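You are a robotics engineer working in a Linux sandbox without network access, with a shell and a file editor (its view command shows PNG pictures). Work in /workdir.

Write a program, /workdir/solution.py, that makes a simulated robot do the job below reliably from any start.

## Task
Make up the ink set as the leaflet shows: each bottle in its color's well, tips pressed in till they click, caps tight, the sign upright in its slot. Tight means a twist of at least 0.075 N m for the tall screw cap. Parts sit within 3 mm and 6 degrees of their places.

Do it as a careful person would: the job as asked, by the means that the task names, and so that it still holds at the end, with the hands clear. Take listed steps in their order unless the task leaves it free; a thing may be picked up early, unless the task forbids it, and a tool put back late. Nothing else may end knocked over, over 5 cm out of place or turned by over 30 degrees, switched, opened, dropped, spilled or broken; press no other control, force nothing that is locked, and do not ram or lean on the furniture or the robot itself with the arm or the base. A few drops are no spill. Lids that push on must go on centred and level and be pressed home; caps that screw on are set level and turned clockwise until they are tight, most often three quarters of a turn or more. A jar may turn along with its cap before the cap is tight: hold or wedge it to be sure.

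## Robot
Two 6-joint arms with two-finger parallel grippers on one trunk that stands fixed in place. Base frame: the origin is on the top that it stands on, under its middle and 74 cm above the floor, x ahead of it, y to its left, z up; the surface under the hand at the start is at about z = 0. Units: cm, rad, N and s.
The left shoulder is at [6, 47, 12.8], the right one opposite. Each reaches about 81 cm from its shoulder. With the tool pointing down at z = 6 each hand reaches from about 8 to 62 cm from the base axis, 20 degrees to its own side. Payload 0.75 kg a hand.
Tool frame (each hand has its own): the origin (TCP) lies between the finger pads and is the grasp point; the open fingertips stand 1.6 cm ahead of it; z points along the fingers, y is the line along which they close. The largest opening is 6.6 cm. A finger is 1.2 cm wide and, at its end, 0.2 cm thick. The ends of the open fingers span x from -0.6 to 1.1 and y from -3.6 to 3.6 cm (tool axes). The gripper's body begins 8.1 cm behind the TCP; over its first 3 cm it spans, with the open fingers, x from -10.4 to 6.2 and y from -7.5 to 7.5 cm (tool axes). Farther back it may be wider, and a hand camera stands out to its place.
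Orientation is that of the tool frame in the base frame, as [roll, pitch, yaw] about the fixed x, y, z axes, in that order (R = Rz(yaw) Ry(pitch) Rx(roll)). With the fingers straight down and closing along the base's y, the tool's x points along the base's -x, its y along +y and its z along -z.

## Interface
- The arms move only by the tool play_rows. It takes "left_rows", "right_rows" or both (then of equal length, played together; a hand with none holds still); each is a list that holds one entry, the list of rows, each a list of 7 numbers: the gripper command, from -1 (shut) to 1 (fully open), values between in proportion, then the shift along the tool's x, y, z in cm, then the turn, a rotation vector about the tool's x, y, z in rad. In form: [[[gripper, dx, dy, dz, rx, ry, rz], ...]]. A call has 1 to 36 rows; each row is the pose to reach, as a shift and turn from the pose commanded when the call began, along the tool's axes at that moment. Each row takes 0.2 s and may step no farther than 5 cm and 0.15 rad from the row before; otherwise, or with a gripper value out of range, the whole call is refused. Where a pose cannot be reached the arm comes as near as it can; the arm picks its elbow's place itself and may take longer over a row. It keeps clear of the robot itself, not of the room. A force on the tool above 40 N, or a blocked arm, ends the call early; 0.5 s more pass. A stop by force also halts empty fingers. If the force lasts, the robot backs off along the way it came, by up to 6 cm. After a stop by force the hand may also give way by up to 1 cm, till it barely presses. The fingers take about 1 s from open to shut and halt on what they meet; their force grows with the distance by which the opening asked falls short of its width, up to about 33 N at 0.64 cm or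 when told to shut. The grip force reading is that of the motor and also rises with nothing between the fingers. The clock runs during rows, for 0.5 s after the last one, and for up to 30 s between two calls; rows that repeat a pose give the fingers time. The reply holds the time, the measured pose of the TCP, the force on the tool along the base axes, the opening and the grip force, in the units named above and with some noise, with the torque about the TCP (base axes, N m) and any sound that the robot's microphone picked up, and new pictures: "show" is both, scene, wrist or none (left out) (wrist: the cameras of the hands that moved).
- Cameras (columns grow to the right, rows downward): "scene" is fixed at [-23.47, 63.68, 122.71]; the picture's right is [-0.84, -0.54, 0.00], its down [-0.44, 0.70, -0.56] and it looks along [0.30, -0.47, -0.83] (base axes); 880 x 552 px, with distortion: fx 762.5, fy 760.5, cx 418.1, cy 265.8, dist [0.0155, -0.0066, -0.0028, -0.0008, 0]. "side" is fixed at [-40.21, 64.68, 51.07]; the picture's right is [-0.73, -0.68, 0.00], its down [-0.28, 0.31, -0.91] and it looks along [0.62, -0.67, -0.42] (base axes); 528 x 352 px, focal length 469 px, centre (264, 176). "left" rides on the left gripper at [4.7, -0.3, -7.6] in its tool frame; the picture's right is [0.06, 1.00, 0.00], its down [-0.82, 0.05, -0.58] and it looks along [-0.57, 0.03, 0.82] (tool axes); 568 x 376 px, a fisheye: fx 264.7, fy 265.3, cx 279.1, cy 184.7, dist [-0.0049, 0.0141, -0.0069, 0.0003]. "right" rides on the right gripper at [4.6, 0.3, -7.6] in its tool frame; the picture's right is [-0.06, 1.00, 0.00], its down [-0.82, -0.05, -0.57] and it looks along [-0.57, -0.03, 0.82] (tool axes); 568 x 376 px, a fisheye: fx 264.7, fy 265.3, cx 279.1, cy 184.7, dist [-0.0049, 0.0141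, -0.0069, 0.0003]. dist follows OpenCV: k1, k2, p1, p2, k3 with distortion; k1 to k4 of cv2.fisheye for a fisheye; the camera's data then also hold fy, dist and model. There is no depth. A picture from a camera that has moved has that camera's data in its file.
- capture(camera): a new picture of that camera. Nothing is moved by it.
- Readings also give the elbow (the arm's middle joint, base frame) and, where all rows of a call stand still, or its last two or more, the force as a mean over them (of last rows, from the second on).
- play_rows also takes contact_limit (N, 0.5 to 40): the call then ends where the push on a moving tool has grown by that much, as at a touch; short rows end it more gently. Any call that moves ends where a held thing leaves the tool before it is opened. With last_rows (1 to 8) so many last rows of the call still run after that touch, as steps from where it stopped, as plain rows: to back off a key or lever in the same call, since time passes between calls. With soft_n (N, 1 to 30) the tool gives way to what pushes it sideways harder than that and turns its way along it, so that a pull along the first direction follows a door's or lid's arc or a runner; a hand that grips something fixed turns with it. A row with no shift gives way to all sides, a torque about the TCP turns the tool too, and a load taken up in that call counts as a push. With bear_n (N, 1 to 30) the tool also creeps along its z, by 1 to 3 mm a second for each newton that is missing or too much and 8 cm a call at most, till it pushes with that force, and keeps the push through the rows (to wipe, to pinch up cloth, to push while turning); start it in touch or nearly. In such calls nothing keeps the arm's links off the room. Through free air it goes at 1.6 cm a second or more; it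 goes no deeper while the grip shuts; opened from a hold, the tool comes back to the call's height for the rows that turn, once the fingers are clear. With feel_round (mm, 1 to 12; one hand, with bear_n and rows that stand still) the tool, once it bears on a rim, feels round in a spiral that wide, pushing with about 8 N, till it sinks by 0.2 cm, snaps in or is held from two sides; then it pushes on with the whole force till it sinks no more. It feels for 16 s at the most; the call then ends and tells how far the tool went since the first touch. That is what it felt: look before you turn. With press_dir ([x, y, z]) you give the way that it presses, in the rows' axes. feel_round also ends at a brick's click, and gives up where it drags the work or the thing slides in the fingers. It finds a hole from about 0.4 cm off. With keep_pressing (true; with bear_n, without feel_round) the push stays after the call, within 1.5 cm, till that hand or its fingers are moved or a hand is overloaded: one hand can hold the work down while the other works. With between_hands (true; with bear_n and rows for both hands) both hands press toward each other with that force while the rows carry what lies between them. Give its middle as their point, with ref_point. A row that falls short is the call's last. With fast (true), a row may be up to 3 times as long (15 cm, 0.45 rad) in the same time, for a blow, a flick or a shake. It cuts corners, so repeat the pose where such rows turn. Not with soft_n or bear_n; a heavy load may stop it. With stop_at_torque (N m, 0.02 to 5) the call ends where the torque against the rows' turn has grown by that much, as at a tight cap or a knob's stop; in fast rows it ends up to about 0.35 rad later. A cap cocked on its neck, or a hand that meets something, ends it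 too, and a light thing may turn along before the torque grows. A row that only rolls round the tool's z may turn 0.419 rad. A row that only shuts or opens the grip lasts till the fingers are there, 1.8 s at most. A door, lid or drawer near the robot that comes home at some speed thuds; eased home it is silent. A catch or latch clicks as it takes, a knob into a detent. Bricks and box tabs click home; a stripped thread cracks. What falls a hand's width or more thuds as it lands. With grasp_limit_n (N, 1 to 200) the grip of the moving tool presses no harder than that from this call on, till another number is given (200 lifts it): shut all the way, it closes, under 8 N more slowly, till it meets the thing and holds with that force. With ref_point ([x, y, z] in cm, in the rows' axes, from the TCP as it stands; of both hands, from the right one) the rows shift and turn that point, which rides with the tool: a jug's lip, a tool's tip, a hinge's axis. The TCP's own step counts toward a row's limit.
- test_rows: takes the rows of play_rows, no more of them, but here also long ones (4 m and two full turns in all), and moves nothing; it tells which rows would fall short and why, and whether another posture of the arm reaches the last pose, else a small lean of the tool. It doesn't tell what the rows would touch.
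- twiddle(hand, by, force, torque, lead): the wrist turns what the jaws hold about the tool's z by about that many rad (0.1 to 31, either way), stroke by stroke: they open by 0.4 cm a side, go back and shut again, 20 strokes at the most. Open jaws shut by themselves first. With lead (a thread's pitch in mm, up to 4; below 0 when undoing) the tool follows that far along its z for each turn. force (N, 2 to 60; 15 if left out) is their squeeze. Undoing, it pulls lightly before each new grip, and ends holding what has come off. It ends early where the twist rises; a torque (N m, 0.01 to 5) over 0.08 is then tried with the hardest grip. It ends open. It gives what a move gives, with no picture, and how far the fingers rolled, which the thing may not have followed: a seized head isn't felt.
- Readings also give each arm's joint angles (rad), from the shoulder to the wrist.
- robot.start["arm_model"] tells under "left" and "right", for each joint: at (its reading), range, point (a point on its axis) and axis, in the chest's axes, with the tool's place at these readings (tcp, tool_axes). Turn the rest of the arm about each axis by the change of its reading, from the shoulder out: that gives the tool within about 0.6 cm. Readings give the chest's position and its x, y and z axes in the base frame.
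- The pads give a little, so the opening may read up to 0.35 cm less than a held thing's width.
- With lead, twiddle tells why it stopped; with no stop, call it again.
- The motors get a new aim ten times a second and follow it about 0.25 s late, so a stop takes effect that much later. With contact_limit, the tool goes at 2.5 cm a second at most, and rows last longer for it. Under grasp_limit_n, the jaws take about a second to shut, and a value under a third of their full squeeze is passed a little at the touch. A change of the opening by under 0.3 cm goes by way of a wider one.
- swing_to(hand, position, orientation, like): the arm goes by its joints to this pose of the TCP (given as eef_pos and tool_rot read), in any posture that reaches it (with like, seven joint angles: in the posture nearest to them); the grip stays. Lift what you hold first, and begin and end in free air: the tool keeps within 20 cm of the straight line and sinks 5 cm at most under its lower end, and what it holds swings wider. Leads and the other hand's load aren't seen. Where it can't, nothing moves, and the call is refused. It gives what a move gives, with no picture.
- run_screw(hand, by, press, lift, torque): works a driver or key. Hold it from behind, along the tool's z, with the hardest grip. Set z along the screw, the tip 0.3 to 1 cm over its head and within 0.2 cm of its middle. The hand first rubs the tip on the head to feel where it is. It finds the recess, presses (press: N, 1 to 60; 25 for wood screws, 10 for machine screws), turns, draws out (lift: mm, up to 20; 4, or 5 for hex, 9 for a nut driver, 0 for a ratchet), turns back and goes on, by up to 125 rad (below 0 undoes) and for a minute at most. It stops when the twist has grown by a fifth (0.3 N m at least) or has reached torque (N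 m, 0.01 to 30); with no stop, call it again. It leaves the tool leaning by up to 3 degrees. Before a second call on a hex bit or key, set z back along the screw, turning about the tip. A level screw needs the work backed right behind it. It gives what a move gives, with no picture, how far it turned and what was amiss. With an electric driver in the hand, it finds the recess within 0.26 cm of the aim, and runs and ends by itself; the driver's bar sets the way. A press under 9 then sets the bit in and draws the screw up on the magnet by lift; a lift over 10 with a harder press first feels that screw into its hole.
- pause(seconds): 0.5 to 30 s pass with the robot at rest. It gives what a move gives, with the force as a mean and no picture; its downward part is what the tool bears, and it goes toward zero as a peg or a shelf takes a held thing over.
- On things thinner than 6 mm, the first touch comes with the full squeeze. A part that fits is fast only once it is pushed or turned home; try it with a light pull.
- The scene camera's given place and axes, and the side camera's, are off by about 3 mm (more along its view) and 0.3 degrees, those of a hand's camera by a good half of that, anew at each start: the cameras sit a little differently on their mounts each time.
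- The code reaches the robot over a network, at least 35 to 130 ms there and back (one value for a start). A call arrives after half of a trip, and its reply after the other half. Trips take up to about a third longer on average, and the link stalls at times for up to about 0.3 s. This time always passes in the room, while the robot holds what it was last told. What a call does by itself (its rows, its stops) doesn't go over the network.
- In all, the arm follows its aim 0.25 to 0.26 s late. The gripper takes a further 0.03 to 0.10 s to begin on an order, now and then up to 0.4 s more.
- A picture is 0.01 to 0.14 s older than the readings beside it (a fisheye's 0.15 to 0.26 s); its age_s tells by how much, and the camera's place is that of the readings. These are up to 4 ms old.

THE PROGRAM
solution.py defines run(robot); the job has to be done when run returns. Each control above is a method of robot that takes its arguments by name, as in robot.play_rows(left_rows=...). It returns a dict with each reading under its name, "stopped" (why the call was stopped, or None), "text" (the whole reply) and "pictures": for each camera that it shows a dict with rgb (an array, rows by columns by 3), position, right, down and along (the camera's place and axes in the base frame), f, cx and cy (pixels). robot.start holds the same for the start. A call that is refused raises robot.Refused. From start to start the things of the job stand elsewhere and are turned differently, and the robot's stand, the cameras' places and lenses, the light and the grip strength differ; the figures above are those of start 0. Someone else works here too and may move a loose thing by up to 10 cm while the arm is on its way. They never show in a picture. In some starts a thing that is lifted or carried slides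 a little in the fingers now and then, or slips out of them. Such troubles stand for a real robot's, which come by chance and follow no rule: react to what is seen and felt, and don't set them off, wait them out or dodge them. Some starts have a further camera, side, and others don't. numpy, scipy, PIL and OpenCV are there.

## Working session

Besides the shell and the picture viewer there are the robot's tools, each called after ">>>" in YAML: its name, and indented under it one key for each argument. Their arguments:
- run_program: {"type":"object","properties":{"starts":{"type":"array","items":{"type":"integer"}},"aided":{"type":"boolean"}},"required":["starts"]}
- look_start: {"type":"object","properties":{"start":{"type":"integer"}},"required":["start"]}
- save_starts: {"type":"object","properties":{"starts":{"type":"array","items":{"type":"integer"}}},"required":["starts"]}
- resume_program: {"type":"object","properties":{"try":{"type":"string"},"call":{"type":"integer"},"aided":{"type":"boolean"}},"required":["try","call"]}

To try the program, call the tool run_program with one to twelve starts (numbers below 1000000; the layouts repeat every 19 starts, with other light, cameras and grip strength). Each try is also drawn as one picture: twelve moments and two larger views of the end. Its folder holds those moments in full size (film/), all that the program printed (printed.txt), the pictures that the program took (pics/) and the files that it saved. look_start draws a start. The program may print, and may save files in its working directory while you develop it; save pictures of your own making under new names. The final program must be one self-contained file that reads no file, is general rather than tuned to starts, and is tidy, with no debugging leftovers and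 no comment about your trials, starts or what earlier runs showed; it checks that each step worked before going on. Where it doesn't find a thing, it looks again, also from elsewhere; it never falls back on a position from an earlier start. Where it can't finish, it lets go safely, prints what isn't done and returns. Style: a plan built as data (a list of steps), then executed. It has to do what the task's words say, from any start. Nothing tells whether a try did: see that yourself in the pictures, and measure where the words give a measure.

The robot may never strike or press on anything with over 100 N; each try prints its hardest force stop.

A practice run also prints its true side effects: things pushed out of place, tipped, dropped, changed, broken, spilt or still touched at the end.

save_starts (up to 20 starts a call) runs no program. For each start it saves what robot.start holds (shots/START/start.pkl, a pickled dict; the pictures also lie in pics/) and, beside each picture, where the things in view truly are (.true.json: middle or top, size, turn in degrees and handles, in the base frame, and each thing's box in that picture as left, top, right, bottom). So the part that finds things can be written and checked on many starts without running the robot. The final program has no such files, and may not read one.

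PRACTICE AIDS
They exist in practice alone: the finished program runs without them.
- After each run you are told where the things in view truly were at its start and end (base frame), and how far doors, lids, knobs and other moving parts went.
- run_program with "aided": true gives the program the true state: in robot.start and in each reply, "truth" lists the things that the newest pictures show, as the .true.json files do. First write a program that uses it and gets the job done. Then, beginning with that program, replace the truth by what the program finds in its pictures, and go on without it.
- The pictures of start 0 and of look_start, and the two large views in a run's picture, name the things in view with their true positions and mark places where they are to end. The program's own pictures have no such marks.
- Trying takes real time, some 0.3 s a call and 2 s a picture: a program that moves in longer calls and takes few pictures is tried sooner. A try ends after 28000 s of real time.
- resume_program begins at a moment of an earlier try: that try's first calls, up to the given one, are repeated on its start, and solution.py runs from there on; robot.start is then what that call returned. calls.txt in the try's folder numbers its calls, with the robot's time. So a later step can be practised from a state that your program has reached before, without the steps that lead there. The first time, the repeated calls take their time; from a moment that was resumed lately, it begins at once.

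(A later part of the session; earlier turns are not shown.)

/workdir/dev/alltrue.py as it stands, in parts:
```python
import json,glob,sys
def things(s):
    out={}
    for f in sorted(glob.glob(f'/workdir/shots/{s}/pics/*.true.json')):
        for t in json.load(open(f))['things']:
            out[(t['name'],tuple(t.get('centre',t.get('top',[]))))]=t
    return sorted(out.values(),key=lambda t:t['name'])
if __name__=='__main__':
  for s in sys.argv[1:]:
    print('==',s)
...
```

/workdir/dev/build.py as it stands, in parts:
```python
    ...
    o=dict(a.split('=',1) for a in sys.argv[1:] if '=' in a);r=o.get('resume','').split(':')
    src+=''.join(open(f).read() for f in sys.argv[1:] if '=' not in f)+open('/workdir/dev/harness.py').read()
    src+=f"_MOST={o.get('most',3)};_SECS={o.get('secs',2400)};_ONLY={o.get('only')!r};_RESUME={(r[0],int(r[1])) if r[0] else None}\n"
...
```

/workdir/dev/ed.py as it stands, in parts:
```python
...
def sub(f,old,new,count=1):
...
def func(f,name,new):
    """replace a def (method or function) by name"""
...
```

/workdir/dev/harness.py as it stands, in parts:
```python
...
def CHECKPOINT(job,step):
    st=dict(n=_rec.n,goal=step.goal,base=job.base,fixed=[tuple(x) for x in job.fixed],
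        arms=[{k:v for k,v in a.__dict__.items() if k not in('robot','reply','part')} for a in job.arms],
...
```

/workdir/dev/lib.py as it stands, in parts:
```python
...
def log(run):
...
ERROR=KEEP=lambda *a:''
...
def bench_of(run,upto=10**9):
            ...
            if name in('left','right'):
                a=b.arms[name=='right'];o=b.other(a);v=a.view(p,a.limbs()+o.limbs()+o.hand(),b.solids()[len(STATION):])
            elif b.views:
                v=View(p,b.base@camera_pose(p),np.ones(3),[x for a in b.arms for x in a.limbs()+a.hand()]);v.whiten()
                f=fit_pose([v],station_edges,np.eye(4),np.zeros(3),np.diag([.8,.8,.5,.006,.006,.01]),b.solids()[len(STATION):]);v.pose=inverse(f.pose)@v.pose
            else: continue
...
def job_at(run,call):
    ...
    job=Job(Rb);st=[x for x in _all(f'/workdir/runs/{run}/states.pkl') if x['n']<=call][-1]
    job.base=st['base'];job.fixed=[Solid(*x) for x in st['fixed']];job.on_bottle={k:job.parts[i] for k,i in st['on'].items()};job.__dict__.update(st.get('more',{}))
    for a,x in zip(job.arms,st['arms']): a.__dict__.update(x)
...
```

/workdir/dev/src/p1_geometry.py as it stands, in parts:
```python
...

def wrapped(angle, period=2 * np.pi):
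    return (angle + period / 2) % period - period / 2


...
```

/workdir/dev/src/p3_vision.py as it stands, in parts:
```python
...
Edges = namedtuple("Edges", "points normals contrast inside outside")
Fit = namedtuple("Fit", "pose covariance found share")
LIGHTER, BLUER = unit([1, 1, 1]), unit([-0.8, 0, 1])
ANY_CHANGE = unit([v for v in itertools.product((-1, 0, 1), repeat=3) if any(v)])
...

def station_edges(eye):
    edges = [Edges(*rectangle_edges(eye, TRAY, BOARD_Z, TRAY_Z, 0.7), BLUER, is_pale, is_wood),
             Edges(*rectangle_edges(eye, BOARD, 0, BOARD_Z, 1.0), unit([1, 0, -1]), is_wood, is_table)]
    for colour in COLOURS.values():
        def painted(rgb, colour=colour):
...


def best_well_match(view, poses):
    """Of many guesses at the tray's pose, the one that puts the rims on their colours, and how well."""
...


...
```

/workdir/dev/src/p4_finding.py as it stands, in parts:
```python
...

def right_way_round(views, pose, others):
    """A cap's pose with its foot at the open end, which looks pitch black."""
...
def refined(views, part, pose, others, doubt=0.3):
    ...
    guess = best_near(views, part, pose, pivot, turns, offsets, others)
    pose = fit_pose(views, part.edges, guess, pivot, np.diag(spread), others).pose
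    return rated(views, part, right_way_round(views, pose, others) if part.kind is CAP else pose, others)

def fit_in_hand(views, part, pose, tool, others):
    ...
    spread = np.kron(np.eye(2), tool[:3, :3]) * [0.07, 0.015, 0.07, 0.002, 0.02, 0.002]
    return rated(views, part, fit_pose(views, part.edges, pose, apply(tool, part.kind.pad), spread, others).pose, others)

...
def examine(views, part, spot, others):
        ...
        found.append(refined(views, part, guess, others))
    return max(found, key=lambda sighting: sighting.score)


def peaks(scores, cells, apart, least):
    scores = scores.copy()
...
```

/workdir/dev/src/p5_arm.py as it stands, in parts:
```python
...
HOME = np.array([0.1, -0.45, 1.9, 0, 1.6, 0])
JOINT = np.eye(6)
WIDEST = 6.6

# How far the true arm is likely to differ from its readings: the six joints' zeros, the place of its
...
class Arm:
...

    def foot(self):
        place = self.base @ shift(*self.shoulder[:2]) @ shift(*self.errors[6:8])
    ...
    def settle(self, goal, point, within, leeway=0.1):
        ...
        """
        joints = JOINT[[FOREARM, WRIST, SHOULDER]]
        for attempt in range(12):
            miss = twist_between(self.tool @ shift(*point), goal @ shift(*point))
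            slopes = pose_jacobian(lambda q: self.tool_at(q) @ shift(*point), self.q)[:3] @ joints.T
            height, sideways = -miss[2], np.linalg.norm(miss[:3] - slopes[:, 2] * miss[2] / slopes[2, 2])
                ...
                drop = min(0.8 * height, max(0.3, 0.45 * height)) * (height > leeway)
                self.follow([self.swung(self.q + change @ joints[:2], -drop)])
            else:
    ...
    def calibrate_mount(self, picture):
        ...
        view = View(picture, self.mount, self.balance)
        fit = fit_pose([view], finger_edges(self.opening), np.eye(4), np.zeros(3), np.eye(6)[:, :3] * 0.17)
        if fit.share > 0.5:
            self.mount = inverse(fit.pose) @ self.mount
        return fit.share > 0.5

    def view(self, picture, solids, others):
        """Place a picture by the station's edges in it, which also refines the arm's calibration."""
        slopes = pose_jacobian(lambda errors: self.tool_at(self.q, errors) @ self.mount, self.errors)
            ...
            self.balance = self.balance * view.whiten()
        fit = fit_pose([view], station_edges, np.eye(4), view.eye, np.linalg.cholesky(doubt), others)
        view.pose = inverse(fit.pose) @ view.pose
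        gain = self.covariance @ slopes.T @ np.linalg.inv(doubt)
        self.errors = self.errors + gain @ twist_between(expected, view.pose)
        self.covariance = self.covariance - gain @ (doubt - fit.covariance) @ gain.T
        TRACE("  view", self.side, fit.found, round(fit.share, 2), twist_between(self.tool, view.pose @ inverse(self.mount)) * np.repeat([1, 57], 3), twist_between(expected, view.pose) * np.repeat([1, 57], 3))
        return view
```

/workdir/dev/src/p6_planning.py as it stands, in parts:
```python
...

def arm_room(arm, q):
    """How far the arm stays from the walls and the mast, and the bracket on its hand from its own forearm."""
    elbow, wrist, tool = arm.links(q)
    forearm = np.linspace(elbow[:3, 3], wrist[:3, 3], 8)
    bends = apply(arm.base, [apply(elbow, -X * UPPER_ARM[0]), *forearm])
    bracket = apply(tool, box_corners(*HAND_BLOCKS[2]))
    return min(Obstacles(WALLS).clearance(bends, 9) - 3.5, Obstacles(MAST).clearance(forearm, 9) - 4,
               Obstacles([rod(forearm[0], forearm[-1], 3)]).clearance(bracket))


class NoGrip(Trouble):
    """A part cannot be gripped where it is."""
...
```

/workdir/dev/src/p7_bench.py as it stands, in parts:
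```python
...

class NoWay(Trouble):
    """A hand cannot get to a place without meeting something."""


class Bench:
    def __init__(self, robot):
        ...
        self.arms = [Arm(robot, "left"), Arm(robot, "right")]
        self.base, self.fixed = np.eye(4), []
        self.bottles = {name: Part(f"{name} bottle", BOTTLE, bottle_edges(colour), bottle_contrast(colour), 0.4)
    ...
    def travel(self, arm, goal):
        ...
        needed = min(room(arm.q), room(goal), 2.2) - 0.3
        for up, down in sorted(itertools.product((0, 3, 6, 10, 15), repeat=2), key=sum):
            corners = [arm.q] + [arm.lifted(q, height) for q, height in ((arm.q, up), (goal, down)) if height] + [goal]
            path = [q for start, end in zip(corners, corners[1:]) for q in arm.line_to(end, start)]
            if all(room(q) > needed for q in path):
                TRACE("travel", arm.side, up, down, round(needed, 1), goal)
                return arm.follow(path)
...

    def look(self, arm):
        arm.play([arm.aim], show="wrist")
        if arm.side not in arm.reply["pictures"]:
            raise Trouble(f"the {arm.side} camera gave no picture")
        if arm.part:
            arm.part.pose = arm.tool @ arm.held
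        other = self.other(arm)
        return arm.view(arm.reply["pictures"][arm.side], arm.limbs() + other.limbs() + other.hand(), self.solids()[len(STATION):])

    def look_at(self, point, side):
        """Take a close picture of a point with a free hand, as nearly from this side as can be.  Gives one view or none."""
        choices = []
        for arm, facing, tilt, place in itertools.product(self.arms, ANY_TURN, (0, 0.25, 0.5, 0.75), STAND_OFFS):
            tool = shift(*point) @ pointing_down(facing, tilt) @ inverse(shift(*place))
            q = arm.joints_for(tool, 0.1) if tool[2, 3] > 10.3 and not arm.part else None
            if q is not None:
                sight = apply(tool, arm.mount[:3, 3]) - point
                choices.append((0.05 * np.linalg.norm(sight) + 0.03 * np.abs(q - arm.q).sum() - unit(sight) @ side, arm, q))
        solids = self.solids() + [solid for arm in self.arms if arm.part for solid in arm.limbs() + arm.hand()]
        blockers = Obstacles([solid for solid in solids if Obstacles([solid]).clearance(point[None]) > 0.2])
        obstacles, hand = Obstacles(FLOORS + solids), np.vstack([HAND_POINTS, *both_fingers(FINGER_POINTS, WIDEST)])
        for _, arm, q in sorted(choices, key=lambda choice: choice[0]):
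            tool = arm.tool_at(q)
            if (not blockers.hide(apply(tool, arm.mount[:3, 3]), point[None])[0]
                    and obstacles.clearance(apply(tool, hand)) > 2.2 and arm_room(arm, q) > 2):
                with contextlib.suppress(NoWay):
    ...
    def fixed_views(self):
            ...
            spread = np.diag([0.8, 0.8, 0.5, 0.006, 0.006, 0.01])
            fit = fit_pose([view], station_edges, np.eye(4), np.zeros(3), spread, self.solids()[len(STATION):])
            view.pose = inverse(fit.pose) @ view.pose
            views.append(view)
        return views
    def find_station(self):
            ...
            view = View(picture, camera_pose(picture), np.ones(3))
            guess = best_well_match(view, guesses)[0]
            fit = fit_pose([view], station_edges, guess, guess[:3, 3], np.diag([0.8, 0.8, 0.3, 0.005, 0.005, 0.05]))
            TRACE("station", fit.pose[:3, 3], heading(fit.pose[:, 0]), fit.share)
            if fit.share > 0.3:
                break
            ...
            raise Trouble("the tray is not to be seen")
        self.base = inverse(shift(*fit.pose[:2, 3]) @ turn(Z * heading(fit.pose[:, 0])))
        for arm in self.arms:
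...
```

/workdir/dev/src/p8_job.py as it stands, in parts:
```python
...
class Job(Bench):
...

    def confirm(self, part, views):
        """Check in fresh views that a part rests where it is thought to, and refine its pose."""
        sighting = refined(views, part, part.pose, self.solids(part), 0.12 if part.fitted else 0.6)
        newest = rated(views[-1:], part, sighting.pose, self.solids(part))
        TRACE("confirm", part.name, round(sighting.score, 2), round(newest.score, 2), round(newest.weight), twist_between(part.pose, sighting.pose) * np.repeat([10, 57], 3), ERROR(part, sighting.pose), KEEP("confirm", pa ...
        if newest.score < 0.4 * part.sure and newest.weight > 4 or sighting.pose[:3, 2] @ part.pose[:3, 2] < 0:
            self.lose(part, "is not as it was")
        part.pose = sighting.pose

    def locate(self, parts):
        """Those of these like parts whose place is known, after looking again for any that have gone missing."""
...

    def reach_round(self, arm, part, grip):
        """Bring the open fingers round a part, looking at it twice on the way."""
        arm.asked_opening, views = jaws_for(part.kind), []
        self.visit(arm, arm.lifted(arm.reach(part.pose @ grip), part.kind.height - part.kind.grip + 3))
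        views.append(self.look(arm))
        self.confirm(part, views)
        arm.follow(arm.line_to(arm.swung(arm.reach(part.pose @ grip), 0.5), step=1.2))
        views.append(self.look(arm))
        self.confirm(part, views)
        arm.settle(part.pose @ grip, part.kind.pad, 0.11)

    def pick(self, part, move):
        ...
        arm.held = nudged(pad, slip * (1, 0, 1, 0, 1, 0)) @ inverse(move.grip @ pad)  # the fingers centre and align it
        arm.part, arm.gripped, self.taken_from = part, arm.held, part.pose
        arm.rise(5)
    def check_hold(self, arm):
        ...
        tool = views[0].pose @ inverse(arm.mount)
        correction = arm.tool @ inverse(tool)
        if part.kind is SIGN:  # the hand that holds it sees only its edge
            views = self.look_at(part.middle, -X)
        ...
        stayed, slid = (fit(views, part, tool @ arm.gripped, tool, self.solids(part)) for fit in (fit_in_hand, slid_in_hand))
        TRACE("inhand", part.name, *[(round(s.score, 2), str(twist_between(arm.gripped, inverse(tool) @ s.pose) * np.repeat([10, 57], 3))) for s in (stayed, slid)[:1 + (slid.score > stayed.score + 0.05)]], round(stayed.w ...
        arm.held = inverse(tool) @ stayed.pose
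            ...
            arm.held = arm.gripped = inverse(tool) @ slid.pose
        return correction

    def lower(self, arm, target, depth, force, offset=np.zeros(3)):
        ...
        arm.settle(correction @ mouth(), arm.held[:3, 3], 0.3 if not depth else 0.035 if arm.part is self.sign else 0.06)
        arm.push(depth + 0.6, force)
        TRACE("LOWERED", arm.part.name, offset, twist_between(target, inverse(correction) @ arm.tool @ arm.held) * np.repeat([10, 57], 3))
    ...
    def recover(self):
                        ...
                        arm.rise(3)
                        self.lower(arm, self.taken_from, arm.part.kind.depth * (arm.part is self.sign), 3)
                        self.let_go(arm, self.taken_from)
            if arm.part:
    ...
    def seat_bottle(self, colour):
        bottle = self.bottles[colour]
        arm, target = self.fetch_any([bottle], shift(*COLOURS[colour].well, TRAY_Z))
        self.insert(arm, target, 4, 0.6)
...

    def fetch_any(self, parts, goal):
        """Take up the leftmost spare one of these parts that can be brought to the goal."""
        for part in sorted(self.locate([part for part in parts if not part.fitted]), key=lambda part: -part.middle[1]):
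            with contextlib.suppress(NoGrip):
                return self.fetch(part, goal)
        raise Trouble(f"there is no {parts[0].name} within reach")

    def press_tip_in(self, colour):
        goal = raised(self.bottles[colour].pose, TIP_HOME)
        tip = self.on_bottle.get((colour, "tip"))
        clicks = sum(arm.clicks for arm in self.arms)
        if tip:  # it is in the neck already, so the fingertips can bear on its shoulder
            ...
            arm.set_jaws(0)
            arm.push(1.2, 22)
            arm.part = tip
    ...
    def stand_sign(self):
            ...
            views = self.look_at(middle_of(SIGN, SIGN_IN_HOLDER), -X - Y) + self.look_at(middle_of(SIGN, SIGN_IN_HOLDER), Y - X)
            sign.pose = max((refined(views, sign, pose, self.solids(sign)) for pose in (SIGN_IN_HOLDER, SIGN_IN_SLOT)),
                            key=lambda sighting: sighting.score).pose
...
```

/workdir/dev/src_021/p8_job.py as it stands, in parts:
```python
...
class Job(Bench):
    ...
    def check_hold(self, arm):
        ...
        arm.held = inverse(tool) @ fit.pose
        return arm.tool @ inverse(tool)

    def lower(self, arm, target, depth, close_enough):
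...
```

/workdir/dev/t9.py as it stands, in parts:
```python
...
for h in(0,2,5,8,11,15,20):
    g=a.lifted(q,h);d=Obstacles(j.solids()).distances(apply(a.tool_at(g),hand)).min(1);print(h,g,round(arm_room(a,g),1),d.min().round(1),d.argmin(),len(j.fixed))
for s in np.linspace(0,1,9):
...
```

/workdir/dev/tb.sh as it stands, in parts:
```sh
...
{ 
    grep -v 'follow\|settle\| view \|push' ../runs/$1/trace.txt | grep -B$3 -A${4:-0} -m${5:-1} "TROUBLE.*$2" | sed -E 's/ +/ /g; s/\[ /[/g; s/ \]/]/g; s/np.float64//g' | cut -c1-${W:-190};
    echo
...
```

```bash
cd /workdir/dev && cp -r src src_027 && cat > e11.py <<'E'
from ed import *
sub('p3','''Fit = namedtuple("Fit", "pose covariance found share")
''','''# A model that gives the edges seen from a point, both in its own frame; its pose; and in the columns of
# spread, the independent twists by which that pose is likely to be off.
Body = namedtuple("Body", "model pose spread")
Fit = namedtuple("Fit", "poses covariance found share")
''')
func('p3','fit_pose','''
def fit_bodies(views, bodies, pivot, others=()):
    """Move bodies about a pivot, each by the same amounts of its twists, until their edges lie on the pictures'."""
    amounts = np.zeros(bodies[0].spread.shape[1])
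    poses, prior = [body.pose for body in bodies], np.eye(len(amounts))
    sights = [(view, view.blockers(others)) for view in views]
    for narrowing in (1, 0.6, 0.35, 0.15, 0.05):
        rows, offsets, reaches, visible = [np.zeros((0, len(amounts)))], [[]], [[]], 0
        for (view, blockers), (body, pose) in itertools.product(sights, zip(bodies, poses)):
            middle = pivot + body.spread[:3] @ amounts
            for edges in body.model(apply(inverse(pose), view.eye)):
                points, normals = apply(pose, edges.points), edges.normals @ pose[:3, :3].T
                pixels = view.project(points)
                seen = view.sees(points, blockers)
                if not seen.any():
                    continue
                points, normals, pixels = points[seen], normals[seen], pixels[seen]
                slope = (view.project(points + 0.01 * normals) - pixels) / 0.01
                row = np.c_[normals, np.cross(points - middle, normals)] @ body.spread
                row *= np.linalg.norm(slope, axis=1)[:, None]
                reach = 1.8 + narrowing * np.minimum(2.5 * np.linalg.norm(row, axis=1), 14)
                good, offset = find_edges(view, edges, pixels, unit(slope), reach)
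                rows.append(row[good])
                offsets.append(offset[good])
                reaches.append(reach[good])
                visible += len(points)
        rows, reaches = np.vstack(rows), np.concatenate(reaches)
        goals = np.concatenate(offsets) + rows @ amounts
        for softness in (0.6, 0.4, 0.3, 0.3, 0.3):
            weighted = rows.T / (1 + ((goals - rows @ amounts) / (softness * reaches)) ** 2) ** 2
            information = prior + weighted @ rows
            amounts = np.linalg.solve(information, weighted @ goals)
        poses = [nudged(shift(*pivot), body.spread @ amounts) @ shift(*-pivot) @ body.pose for body in bodies]
    found, spread = int((np.abs(goals - rows @ amounts) < 1.2).sum()), bodies[0].spread
    return Fit(poses, spread @ np.linalg.solve(information, spread.T), found, found / max(visible, 1))
''')
sub('p3','''def station_edges(eye):
    edges = [Edges(*rectangle_edges(eye, TRAY, BOARD_Z, TRAY_Z, 0.7), BLUER, is_pale, is_wood),
             Edges(*rectangle_edges(eye, BOARD, 0, BOARD_Z, 1.0), unit([1, 0, -1]), is_wood, is_table)]
''','''def board_edges(eye):
    return [Edges(*rectangle_edges(eye, BOARD, 0, BOARD_Z, 1.0), unit([1, 0, -1]), is_wood, is_table)]


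def tray_edges(eye):
    edges = [Edges(*rectangle_edges(eye, TRAY, BOARD_Z, TRAY_Z, 0.7), BLUER, is_pale, is_wood)]
''')
sub('p3','''def best_well_match(view, poses):''','''def place_view(view, board, pivot, spread, others=(), slip=0.0):
    """Correct a view's pose by the edges of the board and of the tray, which may have slid on it by about slip.

    Gives the fit and the tray's pose.
    """
    slides = slip * np.transpose([[*X, 0, 0, 0], [*Y, 0, 0, 0], 0.08 * np.r_[np.cross(Z, pivot), Z]])
    bodies = [Body(board_edges, board, np.c_[spread, 0 * slides]), Body(tray_edges, np.eye(4), np.c_[spread, slides])]
    fit = fit_bodies([view], bodies, pivot, others)
    correction = board @ inverse(fit.poses[0])
    view.pose = correction @ view.pose
    return fit, levelled(correction @ fit.poses[1])


def best_well_match(view, poses):''')
sub('p1','''def wrapped(angle''','''def levelled(pose):
    return shift(*pose[:2, 3]) @ turn(Z * heading(pose[:, 0]))


def wrapped(angle''')
sub('p4','pose = fit_pose(views, part.edges, guess, pivot, np.diag(spread), others).pose\n    return rated(views, part, right_way_round(views, pose, others) if part.kind is CAP else pose, others)',
 'return fitted(views, part, guess, pivot, np.diag(spread), others)')
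sub('p4','return rated(views, part, fit_pose(views, part.edges, pose, apply(tool, part.kind.pad), spread, others).pose, others)','return fitted(views, part, pose, apply(tool, part.kind.pad), spread, others)')
func('p4','rated','''
def fitted(views, part, guess, pivot, spread, others):
    pose = fit_bodies(views, [Body(part.edges, guess, spread)], pivot, others).poses[0]
    scores, weight = outline_scores(views, part.edges, pose, np.zeros((1, 3)), others)
    return Sighting(pose, scores[0], weight)
''')
func('p4','right_way_round','''
def open_at_foot(views, pose, others):
    """How much speaks for a cap being open at this pose's foot, as an open end is much darker than its rim."""
    evidence = 0.0
    for view, (z, outward) in itertools.product(views, ((0, -1), (CAP.height, 1))):
        end, rim = (apply(pose, circle(radius, z, 12)) for radius in (0.4, 1.05))
        if outward * unit(view.eye - end[0]) @ pose[:3, 2] > 0.33 and view.sees(end, view.blockers(others)).all():
            inside, around = (np.median(sample(view.image, view.project(points))) + 1 for points in (end, rim))
            trust = min(around / 10, 1) * np.clip(view.scale(end[0]) / 6 - 1.3, 0, 1)
            evidence += outward * trust * np.clip((inside / around - 0.65) / 0.3, -1, 1)
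    return evidence
''')
sub('p4','''    return max(found, key=lambda sighting: sighting.score)


def peaks''','''    best = max(found, key=lambda sighting: sighting.score)
    if kind is CAP and open_at_foot(views, best.pose, others) < 0:
        return best._replace(pose=best.pose @ shift(z=CAP.height) @ turn(X * np.pi))
    return best


def peaks''')
# arm
sub('p5','''        fit = fit_pose([view], finger_edges(self.opening), np.eye(4), np.zeros(3), np.eye(6)[:, :3] * 0.17)
        if fit.share > 0.5:
            self.mount = inverse(fit.pose) @ self.mount
        return fit.share > 0.5
''','''        fit = fit_bodies([view], [Body(finger_edges(self.opening), np.eye(4), np.eye(6)[:, :3] * 0.17)], np.zeros(3))
        if fit.share > 0.5:
            self.mount = inverse(fit.poses[0]) @ self.mount
''')
sub('p5','''    def view(self, picture, solids, others):
        """Place a picture by the station's edges in it, which also refines the arm's calibration."""''','''    def view(self, picture, solids, board, others, slip):
        """Place a picture by the station in it, which refines the arm's calibration.  Gives it and the tray's pose."""''')
sub('p5','''        fit = fit_pose([view], station_edges, np.eye(4), view.eye, np.linalg.cholesky(doubt), others)
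        view.pose = inverse(fit.pose) @ view.pose
''','''        fit, tray = place_view(view, board, view.eye, np.linalg.cholesky(doubt), others, slip)
''')
sub('p5','''twist_between(expected, view.pose) * np.repeat([1, 57], 3))
        return view
''','''twist_between(expected, view.pose) * np.repeat([1, 57], 3))
        return view, tray
''')
sub('p5','JOINT = np.eye(6)\n','JOINT = np.eye(6)\nFINE_JOINTS = JOINT[[FOREARM, WRIST, SHOULDER]]\n')
sub('p5','        joints = JOINT[[FOREARM, WRIST, SHOULDER]]\n','')
sub('p5','slopes = pose_jacobian(lambda q: self.tool_at(q) @ shift(*point), self.q)[:3] @ joints.T','slopes = self.slopes(point) @ FINE_JOINTS.T')
sub('p5','change @ joints[:2]','change @ FINE_JOINTS[:2]')
sub('p5','''    def foot(self):''','''    def slopes(self, point):
        """How a point of the tool moves for each rad of each joint."""
        return pose_jacobian(lambda q: self.tool_at(q) @ shift(*point), self.q)[:3]

    def foot(self):''')
func('p5','push','''
    def push(self, point, depth, force):
        """Take a point of the tool straight down until it has sunk that deep, bears with that force, or clicks."""
        start, top, clicks, slopes = self.q, self.tool[2, 3], self.clicks, self.slopes(point)
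        way = np.linalg.solve(slopes @ FINE_JOINTS.T, -Z) @ FINE_JOINTS  # rad for each cm
        give = -slopes[2] / 100 / STIFFNESS  # rad of aim for each newton
        origin = np.where(JOINT[SHOULDER], self.aims_for([start + way / 100])[0], self.easy_aim())
        bearing = sunk = 0.0
        for down in itertools.count(0.3, 0.4):
            steering = way * sunk + 0.6 * (start + way * sunk - self.q) + (bearing + 1) * give
            went = self.play([origin + np.where(JOINT[SHOULDER], way * down, steering)])
            bearing, sunk = max((start + way * down - self.q)[SHOULDER] / give[SHOULDER], 0), top - self.tool[2, 3]
            TRACE("  push", round(sunk, 2), "N", round(bearing, 1), (self.q - start) * 1000, (apply(self.tool, point) - apply(self.tool_at(start), point))[:2] * 10, self.reply[self.side + "_wrist_force"], self.opening)
            if not went or sunk > depth or bearing > force or self.clicks > clicks:
                break
''')
sub('p8','arm.push(depth + 0.6, force)','arm.push(arm.held[:3, 3], depth + 0.6, force)')
sub('p8','arm.push(1.2, 22)','arm.push(TIP.pad, 1.2, 22)')
# planning
func('p6','arm_room','''
def arm_room(arm, q):
    """How far the arm stays from the walls and the mast, and its hand from its own forearm and foot."""
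    elbow, wrist, tool = arm.links(q)
    forearm = np.linspace(elbow[:3, 3], wrist[:3, 3], 8)
    bends = apply(arm.base, [apply(elbow, -X * UPPER_ARM[0]), *forearm])
    bracket, core = apply(tool, box_corners(*HAND_BLOCKS[2])), apply(tool, np.outer((-8, -14), Z))
    return min(Obstacles(WALLS).clearance(bends, 9) - 3.5, Obstacles(MAST).clearance(forearm, 9) - 4,
               Obstacles([rod(forearm[0], forearm[-1], 3)]).clearance(bracket),
               Obstacles([rod(arm.shoulder * (1, 1, 0), arm.shoulder, 1)]).clearance(core, 20) - 14)
''')
# bench
sub('p7','self.base, self.fixed = np.eye(4), []','self.base, self.board, self.fixed = np.eye(4), np.eye(4), []')
sub('p7','''        for up, down in sorted(itertools.product((0, 3, 6, 10, 15), repeat=2), key=sum):
            corners = [arm.q] + [arm.lifted(q, height) for q, height in ((arm.q, up), (goal, down)) if height] + [goal]
            path = [q for start, end in zip(corners, corners[1:]) for q in arm.line_to(end, start)]
''','''        folded = [np.where(JOINT[WAIST], q, HOME) for q in (arm.q, goal)]
        for detour, (up, down) in itertools.product(([], folded), LIFTS):
            corners = [arm.q, *[arm.lifted(arm.q, up)][:up], *detour, *[arm.lifted(goal, down)][:down], goal]
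            path = [q for start, end in zip(corners, corners[1:]) for q in arm.line_to(end, start)]
''')
sub('p7','TRACE("travel", arm.side, up, down,','TRACE("travel", arm.side, up, down, "folded" * bool(detour),')
sub('p7','''

class NoWay''','''
# Heights to which a hand may rise at the start and at the end of its way, lowest first.
LIFTS = sorted(itertools.product((0, 3, 6, 10, 15), repeat=2), key=sum)


class NoWay''')
func('p7','look','''
    def look(self, arm):
        arm.play([arm.aim], show="wrist")
        if arm.side not in arm.reply["pictures"]:
            raise Trouble(f"the {arm.side} camera gave no picture")
        if arm.part:
            arm.part.pose = arm.tool @ arm.held
        other = self.other(arm)
        at_work = floor_height(arm.tool[:2, 3]) == TRAY_Z and (arm.part or any(part.fitted for part in self.parts))
        view, tray = arm.view(arm.reply["pictures"][arm.side], arm.limbs() + other.limbs() + other.hand(), self.board,
                              self.solids()[len(STATION):], 0.15 if at_work else 0)
        self.follow_tray(tray, view)
        return view

    def follow_tray(self, tray, view):
        """The world frame goes with the tray, so when that has slid, everything else shifts the other way."""
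        back = inverse(tray)
        self.base, self.board, view.pose = back @ self.base, back @ self.board, back @ view.pose
        for arm in self.arms:
            arm.base = self.base
        for part in self.parts:
            if part.pose is not None and not part.fitted:
                part.pose = back @ part.pose
        abs(tray[0, 3]) > 1e-6 and TRACE("  tray", tray[:2, 3] * 10, "sum", -self.board[:2, 3] * 10, round(-57 * heading(self.board[:, 0]), 2))
''')
sub('p7','''            fit = fit_pose([view], station_edges, np.eye(4), np.zeros(3), spread, self.solids()[len(STATION):])
            view.pose = inverse(fit.pose) @ view.pose
''','''            place_view(view, self.board, np.zeros(3), spread, self.solids()[len(STATION):])
''')
sub('p7','''            guess = best_well_match(view, guesses)[0]
            fit = fit_pose([view], station_edges, guess, guess[:3, 3], np.diag([0.8, 0.8, 0.3, 0.005, 0.005, 0.05]))
            TRACE("station", fit.pose[:3, 3], heading(fit.pose[:, 0]), fit.share)
''','''            view.pose = inverse(best_well_match(view, guesses)[0]) @ view.pose
            fit, _ = place_view(view, self.board, np.zeros(3), np.diag([0.8, 0.8, 0.3, 0.005, 0.005, 0.05]))
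            TRACE("station", (camera_pose(picture) @ inverse(view.pose))[:3, 3], fit.share)
''')
sub('p7','self.base = inverse(shift(*fit.pose[:2, 3]) @ turn(Z * heading(fit.pose[:, 0])))','self.base = levelled(view.pose @ inverse(camera_pose(picture)))')
# job
func('p8','confirm','''
    def confirm(self, part, views):
        """Check in fresh views that a part rests where it is thought to, and refine its pose."""
        others = self.solids(part)
        pose, score, weight = refined(views, part, part.pose, others, 0.12 if part.fitted else 0.6)
        TRACE("confirm", part.name, round(score, 2), round(weight), twist_between(part.pose, pose) * np.repeat([10, 57], 3), ERROR(part, inverse(self.board) @ pose), KEEP("confirm", part, views, part.pose, pose, others))
        if score < 0.4 * part.sure and weight > 4 or part.kind is CAP and open_at_foot(views, pose, others) < -0.7:
            self.lose(part, "is not as it was")
        part.pose = pose
''')
func('p8','reach_round','''
    def reach_round(self, arm, part, grip):
        """Bring the open fingers round a part, looking at it twice on the way."""
        arm.asked_opening = jaws_for(part.kind)
        self.visit(arm, arm.lifted(arm.reach(part.pose @ grip), part.kind.height - part.kind.grip + 3))
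        self.confirm(part, [self.look(arm)])
        arm.follow(arm.line_to(arm.swung(arm.reach(part.pose @ grip), 0.5), step=1.2))
        self.confirm(part, [self.look(arm)])
        arm.settle(part.pose @ grip, part.kind.pad, 0.11)
''')
sub('p8','        correction = arm.tool @ inverse(tool)\n','')
sub('p8','        return correction\n','        return arm.tool @ inverse(tool)\n')
sub('p8','ERROR(part, tool @ arm.gripped), ERROR(part, stayed.pose)','ERROR(part, inverse(self.board) @ tool @ arm.gripped), ERROR(part, inverse(self.board) @ stayed.pose)')
sub('p8','arm.part, arm.gripped, self.taken_from = part, arm.held, part.pose','arm.part, arm.gripped, self.taken_from = part, arm.held, inverse(self.board) @ part.pose')
sub('p8','self.lower(arm, self.taken_from, arm','self.lower(arm, self.board @ self.taken_from, arm')
sub('p8','self.let_go(arm, self.taken_from)','self.let_go(arm, self.board @ self.taken_from)')
sub('p8','for pose in (SIGN_IN_HOLDER, SIGN_IN_SLOT))','for pose in (self.board @ SIGN_IN_HOLDER, SIGN_IN_SLOT))')
func('p8','fetch_any','''
    def fetch_any(self, parts, goal):
        """Take up the leftmost spare one of these parts that can be brought to the goal."""
        spare = sorted(self.locate([part for part in parts if not part.fitted]), key=lambda part: -part.middle[1])
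        for part in spare:
            with contextlib.suppress(NoGrip):
                return self.fetch(part, goal)
        if spare:
            self.lose(spare[0], "cannot be gripped as it seems to lie")
        raise Trouble(f"no {parts[0].name} is to be found")
''')
sub('harness.py',"base=job.base,","base=job.base,more=dict(board=job.board),")
sub('harness.py',"job.base=st['base'];","job.base=st['base'];job.__dict__.update(st.get('more',{}));")
sub('lib.py',"v=a.view(p,a.limbs()+o.limbs()+o.hand(),b.solids()[len(STATION):])","v,_=a.view(p,a.limbs()+o.limbs()+o.hand(),b.board,b.solids()[len(STATION):],0)")
sub('lib.py',"f=fit_pose([v],station_edges,np.eye(4),np.zeros(3),np.diag([.8,.8,.5,.006,.006,.01]),b.solids()[len(STATION):]);v.pose=inverse(f.pose)@v.pose","place_view(v,b.board,np.zeros(3),np.diag([.8,.8,.5,.006,.006,.01]),b.solids()[len(STATION):])")
E
python3 e11.py && python3 build.py most=6 secs=3000 && cat > t10.py <<'E'
# replay the looks of a run with tray tracking; compare the tray with the mean offset of the seated bottles
from lib import *
r=sys.argv[1];off=offset(r);S={x['n']:x for x in every(f'/workdir/runs/{r}/states.pkl')};n0=sorted(S)[2];j=job_at(r,n0);out=[]
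def T(*a):
    if a[0]=='  view': out.append(a[2:4])
TRACE=T
import lib;lib.TRACE=T
for i,(n,kw,x) in enumerate(every(f'/workdir/runs/{r}/log.pkl')):
    if i<=n0 or 'left_opening' not in x: continue
    for name in set(x.get('pictures') or {})&{'left','right'}:
        for a in j.arms: a.note(x)
        a=j.arms[name=='right'];a.play=lambda *A,**k:None
        j.bottles['green'].fitted=True
        j.look(a)
        B=[(t['centre']-off)[:2]-COLOURS[t['name'].split()[0]].well for t in x['truth'] if 'bottle' in t['name'] and abs(t['centre'][2]-6.32)<.1]
        if B: last=np.mean(B,0)*10
    if i in S:
        for p,d in zip(j.parts,S[i]['parts']): p.__dict__.update(d)
        print(i,S[i]['goal'][:12],'tray',(-j.board[:2,3]*10).round(1),round(-57*heading(j.board[:,0]),2),'bottles',last.round(1),' '.join('%d/%.2f'%o for o in out[-4:]))
E
(python3 t10.py 027_start67 > /tmp/a.txt & python3 t10.py 027_start60 >/tmp/b.txt; wait); cat /tmp/a.txt /tmp/b.txt
```

```text
1800 linesTraceback (most recent call last):
  File "/workdir/dev/t10.py", line 15, in <module>
    B=[(t['centre']-off)[:2]-COLOURS[t['name'].split()[0]].well for t in x['truth'] if 'bottle' in t['name'] and abs(t['centre'][2]-6.32)<.1]
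                             ~~~~~~~^^^^^^^^^^^^^^^^^^^^^^
KeyError: 'square'
Traceback (most recent call last):
  File "/workdir/dev/t10.py", line 15, in <module>
    B=[(t['centre']-off)[:2]-COLOURS[t['name'].split()[0]].well for t in x['truth'] if 'bottle' in t['name'] and abs(t['centre'][2]-6.32)<.1]
                             ~~~~~~~^^^^^^^^^^^^^^^^^^^^^^
KeyError: 'square'
```

```bash
cd /workdir/dev && sed -i "s/t\['name'\].split()\[0\]/t['name'].split()[1]/" t10.py && (python3 t10.py 027_start67 > /tmp/a.txt & python3 t10.py 027_start60 >/tmp/b.txt; wait); cat /tmp/a.txt /tmp/b.txt
```

```text
128 red bottle i tray [-0.3  0.6] 0.09 bottles [-1.  1.] 137/0.55 127/0.51 142/0.57 165/0.51
164 blue bottle  tray [-0.7  1. ] 0.12 bottles [-1.  1.] 102/0.44 99/0.43 103/0.45 183/0.64
188 orange bottl tray [-0.5  0.9] 0.23 bottles [-1.  1.] 111/0.47 95/0.43 88/0.42 135/0.58
225 purple bottl tray [-1.   0.1] 0.36 bottles [-1.   0.5] 59/0.36 58/0.35 59/0.35 106/0.60
250 yellow bottl tray [-0.7 -0.8] 0.27 bottles [-1.   0.6] 48/0.56 125/0.53 103/0.53 153/0.57
338 yellow bottl tray [-0.8 -3.1] 0.09 bottles [-1.   0.8] 55/0.39 56/0.39 39/0.72 24/0.56
433 yellow bottl tray [-0.5 -0.4] -0.2 bottles [-1.   0.8] 49/0.39 44/0.36 38/0.63 27/0.57
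511 green tip cl tray [-0.9  0.2] -0.26 bottles [-1.2  1.3] 52/0.38 47/0.39 55/0.43 88/0.54
533 red tip clic tray [-1.2  0.5] 0.0 bottles [-1.2  1.3] 13/0.27 0/0.00 124/0.66 98/0.66
557 blue tip cli tray [-1.1  1.5] -0.03 bottles [-1.3  1.3] 100/0.71 59/0.69 109/0.60 98/0.55
582 orange tip c tray [-1.1  0.4] -0.13 bottles [-1.5  1.5] 80/0.67 53/0.68 113/0.71 101/0.73
609 purple tip c tray [-1.9  0.8] 0.12 bottles [-1.7  1.7] 4/0.10 6/0.29 114/0.61 97/0.61
633 yellow tip c tray [-1.3  0.6] -0.04 bottles [-1.5  1.7] 17/0.71 7/0.30 125/0.69 123/0.75
657 green cap ti tray [-1.4 -0.1] 0.14 bottles [-1.5  1.5] 37/0.67 15/0.41 115/0.63 111/0.62
707 red cap tigh tray [-1.5  1.8] 0.07 bottles [-1.3  1.5] 103/0.62 99/0.60 75/0.59 164/0.71
756 blue cap tig tray [-1.3  1. ] 0.11 bottles [-1.3  1.3] 87/0.51 104/0.71 79/0.62 146/0.57
807 orange cap t tray [-1.5  1.1] 0.15 bottles [-1.   1.3] 98/0.57 120/0.61 100/0.53 136/0.63
815 orange cap t tray [-1.5  1.1] 0.15 bottles [-1.   1.3] 100/0.53 136/0.63 0/0.00 0/0.00
894 purple cap t tray [-1.2  1.1] 0.08 bottles [-1.   1.3] 110/0.68 130/0.68 90/0.58 120/0.62
944 yellow cap t tray [-1.5  0.9] -0.1 bottles [-1.2  1.5] 109/0.63 111/0.47 89/0.47 130/0.71
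992 sign in its  tray [-2.1  0.5] 0.03 bottles [-1.   1.5] 156/0.65 98/0.57 70/0.57 151/0.64
1038 hands clear tray [-1.6  0.9] 0.36 bottles [-1.   1.5] 128/0.74 76/0.48 101/0.53 56/0.61
110 red bottle i tray [-1.6  1. ] 0.7 bottles [-2.  2.] 131/0.58 131/0.56 107/0.45 140/0.59
135 blue bottle  tray [-2.1  1.5] 0.46 bottles [-2.  2.] 27/0.27 86/0.34 83/0.36 177/0.62
180 orange bottl tray [-2.2  1.9] 0.59 bottles [-2.   2.3] 91/0.42 94/0.45 95/0.45 141/0.58
204 purple bottl tray [-2.3  2.1] 0.39 bottles [-2.   2.2] 2/0.25 67/0.37 70/0.39 128/0.61
254 yellow bottl tray [-2.3  1.7] 0.43 bottles [-2.   2.4] 122/0.61 121/0.61 118/0.61 138/0.59
280 green tip cl tray [-2.5  2. ] 0.35 bottles [-2.   2.3] 8/0.73 81/0.52 63/0.42 83/0.56
303 red tip clic tray [-2.1  2.9] 0.37 bottles [-2.   2.3] 84/0.62 45/0.49 100/0.57 100/0.65
327 blue tip cli tray [-2.4  2.5] 0.57 bottles [-2.2  2.3] 16/0.57 7/0.47 88/0.68 86/0.59
351 orange tip c tray [-2.1  2.1] 0.36 bottles [-2.2  2.3] 61/0.48 39/0.35 79/0.53 55/0.45
378 purple tip c tray [-2.8  2.1] 0.56 bottles [-2.2  2.3] 27/1.00 23/1.00 98/0.57 78/0.55
415 yellow tip c tray [-2.  2.] 0.41 bottles [-2.   2.3] 9/0.35 0/0.00 104/0.45 94/0.46
438 green cap ti tray [-2.3  1.7] 0.29 bottles [-2.   2.3] 46/0.37 0/0.00 84/0.52 81/0.54
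510 red cap tigh tray [-2.3  2. ] 0.39 bottles [-2.3  2.5] 48/0.62 85/0.55 63/0.51 137/0.65
564 blue cap tig tray [-2.3  2.1] 0.43 bottles [-2.5  2.5] 43/0.45 92/0.67 79/0.62 138/0.61
621 orange cap t tray [-2.5  1.9] 0.43 bottles [-2.5  2.2] 66/0.50 104/0.54 81/0.52 144/0.67
675 purple cap t tray [-2.5  2.1] 0.38 bottles [-2.3  2.2] 97/0.54 115/0.62 94/0.57 131/0.59
734 yellow cap t tray [-2.5  2.1] 0.46 bottles [-2.2  2.2] 101/0.62 110/0.46 69/0.42 95/0.49
785 sign in its  tray [-2.9  1.3] 0.33 bottles [-2.3  2.2] 71/0.54 94/0.58 81/0.58 134/0.60
828 sign in its  tray [-2.5  1.6] 0.7 bottles [-2.3  2.2] 108/0.75 83/0.50 110/0.62 44/0.53
891 sign in its  tray [-2.6  1.9] 0.79 bottles [-2.3  2.2] 121/0.69 72/0.41 125/0.63 48/0.62
947 hands clear tray [-2.7  1.7] 0.65 bottles [-2.3  2.2] 122/0.69 82/0.50 117/0.68 43/0.58
```

```bash
cd /workdir/dev && W=210 ./tr 027_start67 250 300 'follow|settle|push' | sed 's/np.float64//g' | head -30; cat > t11.py <<'E'
from lib import *
r='027_start67';ks=[k for k in kept(r,'inhand','yellow')]
def full(v,items,z=1.):
    im=np.ascontiguousarray(np.clip(v.image*1.3,0,255).astype(np.uint8)[...,::-1]);im=cv2.resize(im,None,fx=z,fy=z)
    for m,pose,oth in items:
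        for e in m(apply(inverse(pose),v.eye)):
            P=apply(pose,e.points);s=v.sees(P,v.blockers(oth))
            for p in v.project(P[s]): cv2.circle(im,tuple(int(round((x+.5)*z-.5)) for x in p),1,(0,255,0),-1)
    return im
j=job_at(r,250);k=ks[3];j.bottles['yellow'].pose=k.after
mont([full(k.views[0],[(tray_edges,np.eye(4),j.solids()[7:]),(board_edges,np.eye(4),j.solids()[7:]),(k.part.edges,k.after,[])],2.)],1)
E
python3 t11.py
```

```text
[250 442s] view left 154 0.62 [-0.04 0. -0.01 -0.09 0.15 -0.04] [-0.02 0.03 -0. -0.12 0.18 -0.05]
[250 442s] confirm purple bottle 0.59 0.59 12 [-0.45 0.62 0.01 0. 0. -0.01] err[0.5 -0.4 0.2] tilt 0/0 
[250 442s] STEP yellow bottle in its well cpu 95
[250 442s] PICK yellow bottle left tilt 0 cost 1.79 [3.67 24.41 4.33] U -> [-3.4 -7. 3.22] U
[250 442s] travel left 0 0 1.9 [0.61 -0.02 1.99 -0.08 1.19 -0.42]
[252 448s] view left 67 0.67 [-0.02 -0.01 -0. -0.01 0.04 -0.04] [-0.01 -0.01 -0. -0.01 0.04 -0.04]
[252 448s] confirm yellow bottle 0.61 0.61 15 [-0.06 -0.32 -0.01 0. 0. 1.01] err[-0.3 -0.2 0.3] tilt 0/0 
[254 451s] view left 28 0.5 [0. -0.05 -0.01 -0.08 0.03 -0.01] [0.01 -0.04 -0.01 -0.09 0.03 -0.01]
[254 451s] confirm yellow bottle 0.63 0.58 20 [0.29 -0.13 -0.02 0. 0. -0.47] err[-0. -0.4 0.3] tilt 0/0 
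[257 454s] closed yellow bottle 2.69
[257 454s] slip [-0.44 0.39 0.03 0.17 0.16 0.35]
[258 456s] travel left 0 6 1.9 [1.21 0.68 0.88 -0.08 1.6 -0.34]
[260 461s] view left 67 0.56 [0. 0.01 0.04 -0.05 -0. 0.02] [-0. 0.02 0.04 -0.06 -0. 0.02]
[260 461s] inhand yellow bottle ((0.56), '[-2.25 -0.01 -0.83 -0. -2.73 -0.]') 18 err[1. -0.8 -0.8] tilt 0/0 err[1. -1.6 0.] tilt 3/0 
[262 464s] view left 55 0.5 [-0.02 0.02 0.05 -0.05 0.06 0.01] [-0.02 0.03 0.05 -0.06 0.06 0.01]
[262 464s] inhand yellow bottle ((0.54), '[-1.87 -0.02 -0.4 0. -2.12 -0.]') 18 err[0.8 -0.2 -0.9] tilt 1/1 err[0.8 -1. -0.5] tilt 1/1 
[268 470s] LOWERED yellow bottle [0. 0. 0.] [-0.58 0.06 14.27 0.41 -0.18 0.02]
[271 473s] view left 46 0.41 [-0.01 0.02 0.03 -0.03 0.05 0.02] [-0.01 0.02 0.04 -0.03 0.05 0.02]
[271 473s] inhand yellow bottle ((0.54), '[-2.14 -0.02 -0.73 0. -2.56 -0.]') 18 err[1. -0.5 -0.6] tilt 1/1 err[1. -1.2 0.1] tilt 1/1 
[281 483s] LOWERED yellow bottle [0. 0. 0.] [-0.43 -0.33 14.69 -0.85 0.43 0.15]
[284 486s] view left 49 0.46 [-0.01 0. 0.04 -0.04 0.04 0.] [-0.01 0.01 0.04 -0.05 0.03 0.]
[284 486s] inhand yellow bottle ((0.54), '[-2.13 0. -0.66 -0. -2.54 -0.]') 18 err[0.5 -0.7 -0.9] tilt 2/2 err[0.5 -1.5 -0.2] tilt 1/2 
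[290 492s] LOWERED yellow bottle [0.15 0. 0.] [0.39 -1.08 13.44 0.43 0.41 -0.15]
[293 495s] view left 52 0.45 [0.02 0.01 0.04 -0.03 -0.01 0.03] [0.02 0.02 0.04 -0.03 -0.01 0.03]
[293 495s] inhand yellow bottle ((0.56), '[-2.08 0. -0.79 0. -2.55 -0.]') 18 err[1. -0.5 -0.7] tilt 1/1 err[1. -1.2 0.1] tilt 1/1 
[300 502s] LOWERED yellow bottle [0. 0.15 0.] [0.55 1.59 16.03 -0.16 -0.28 -0.27]
```

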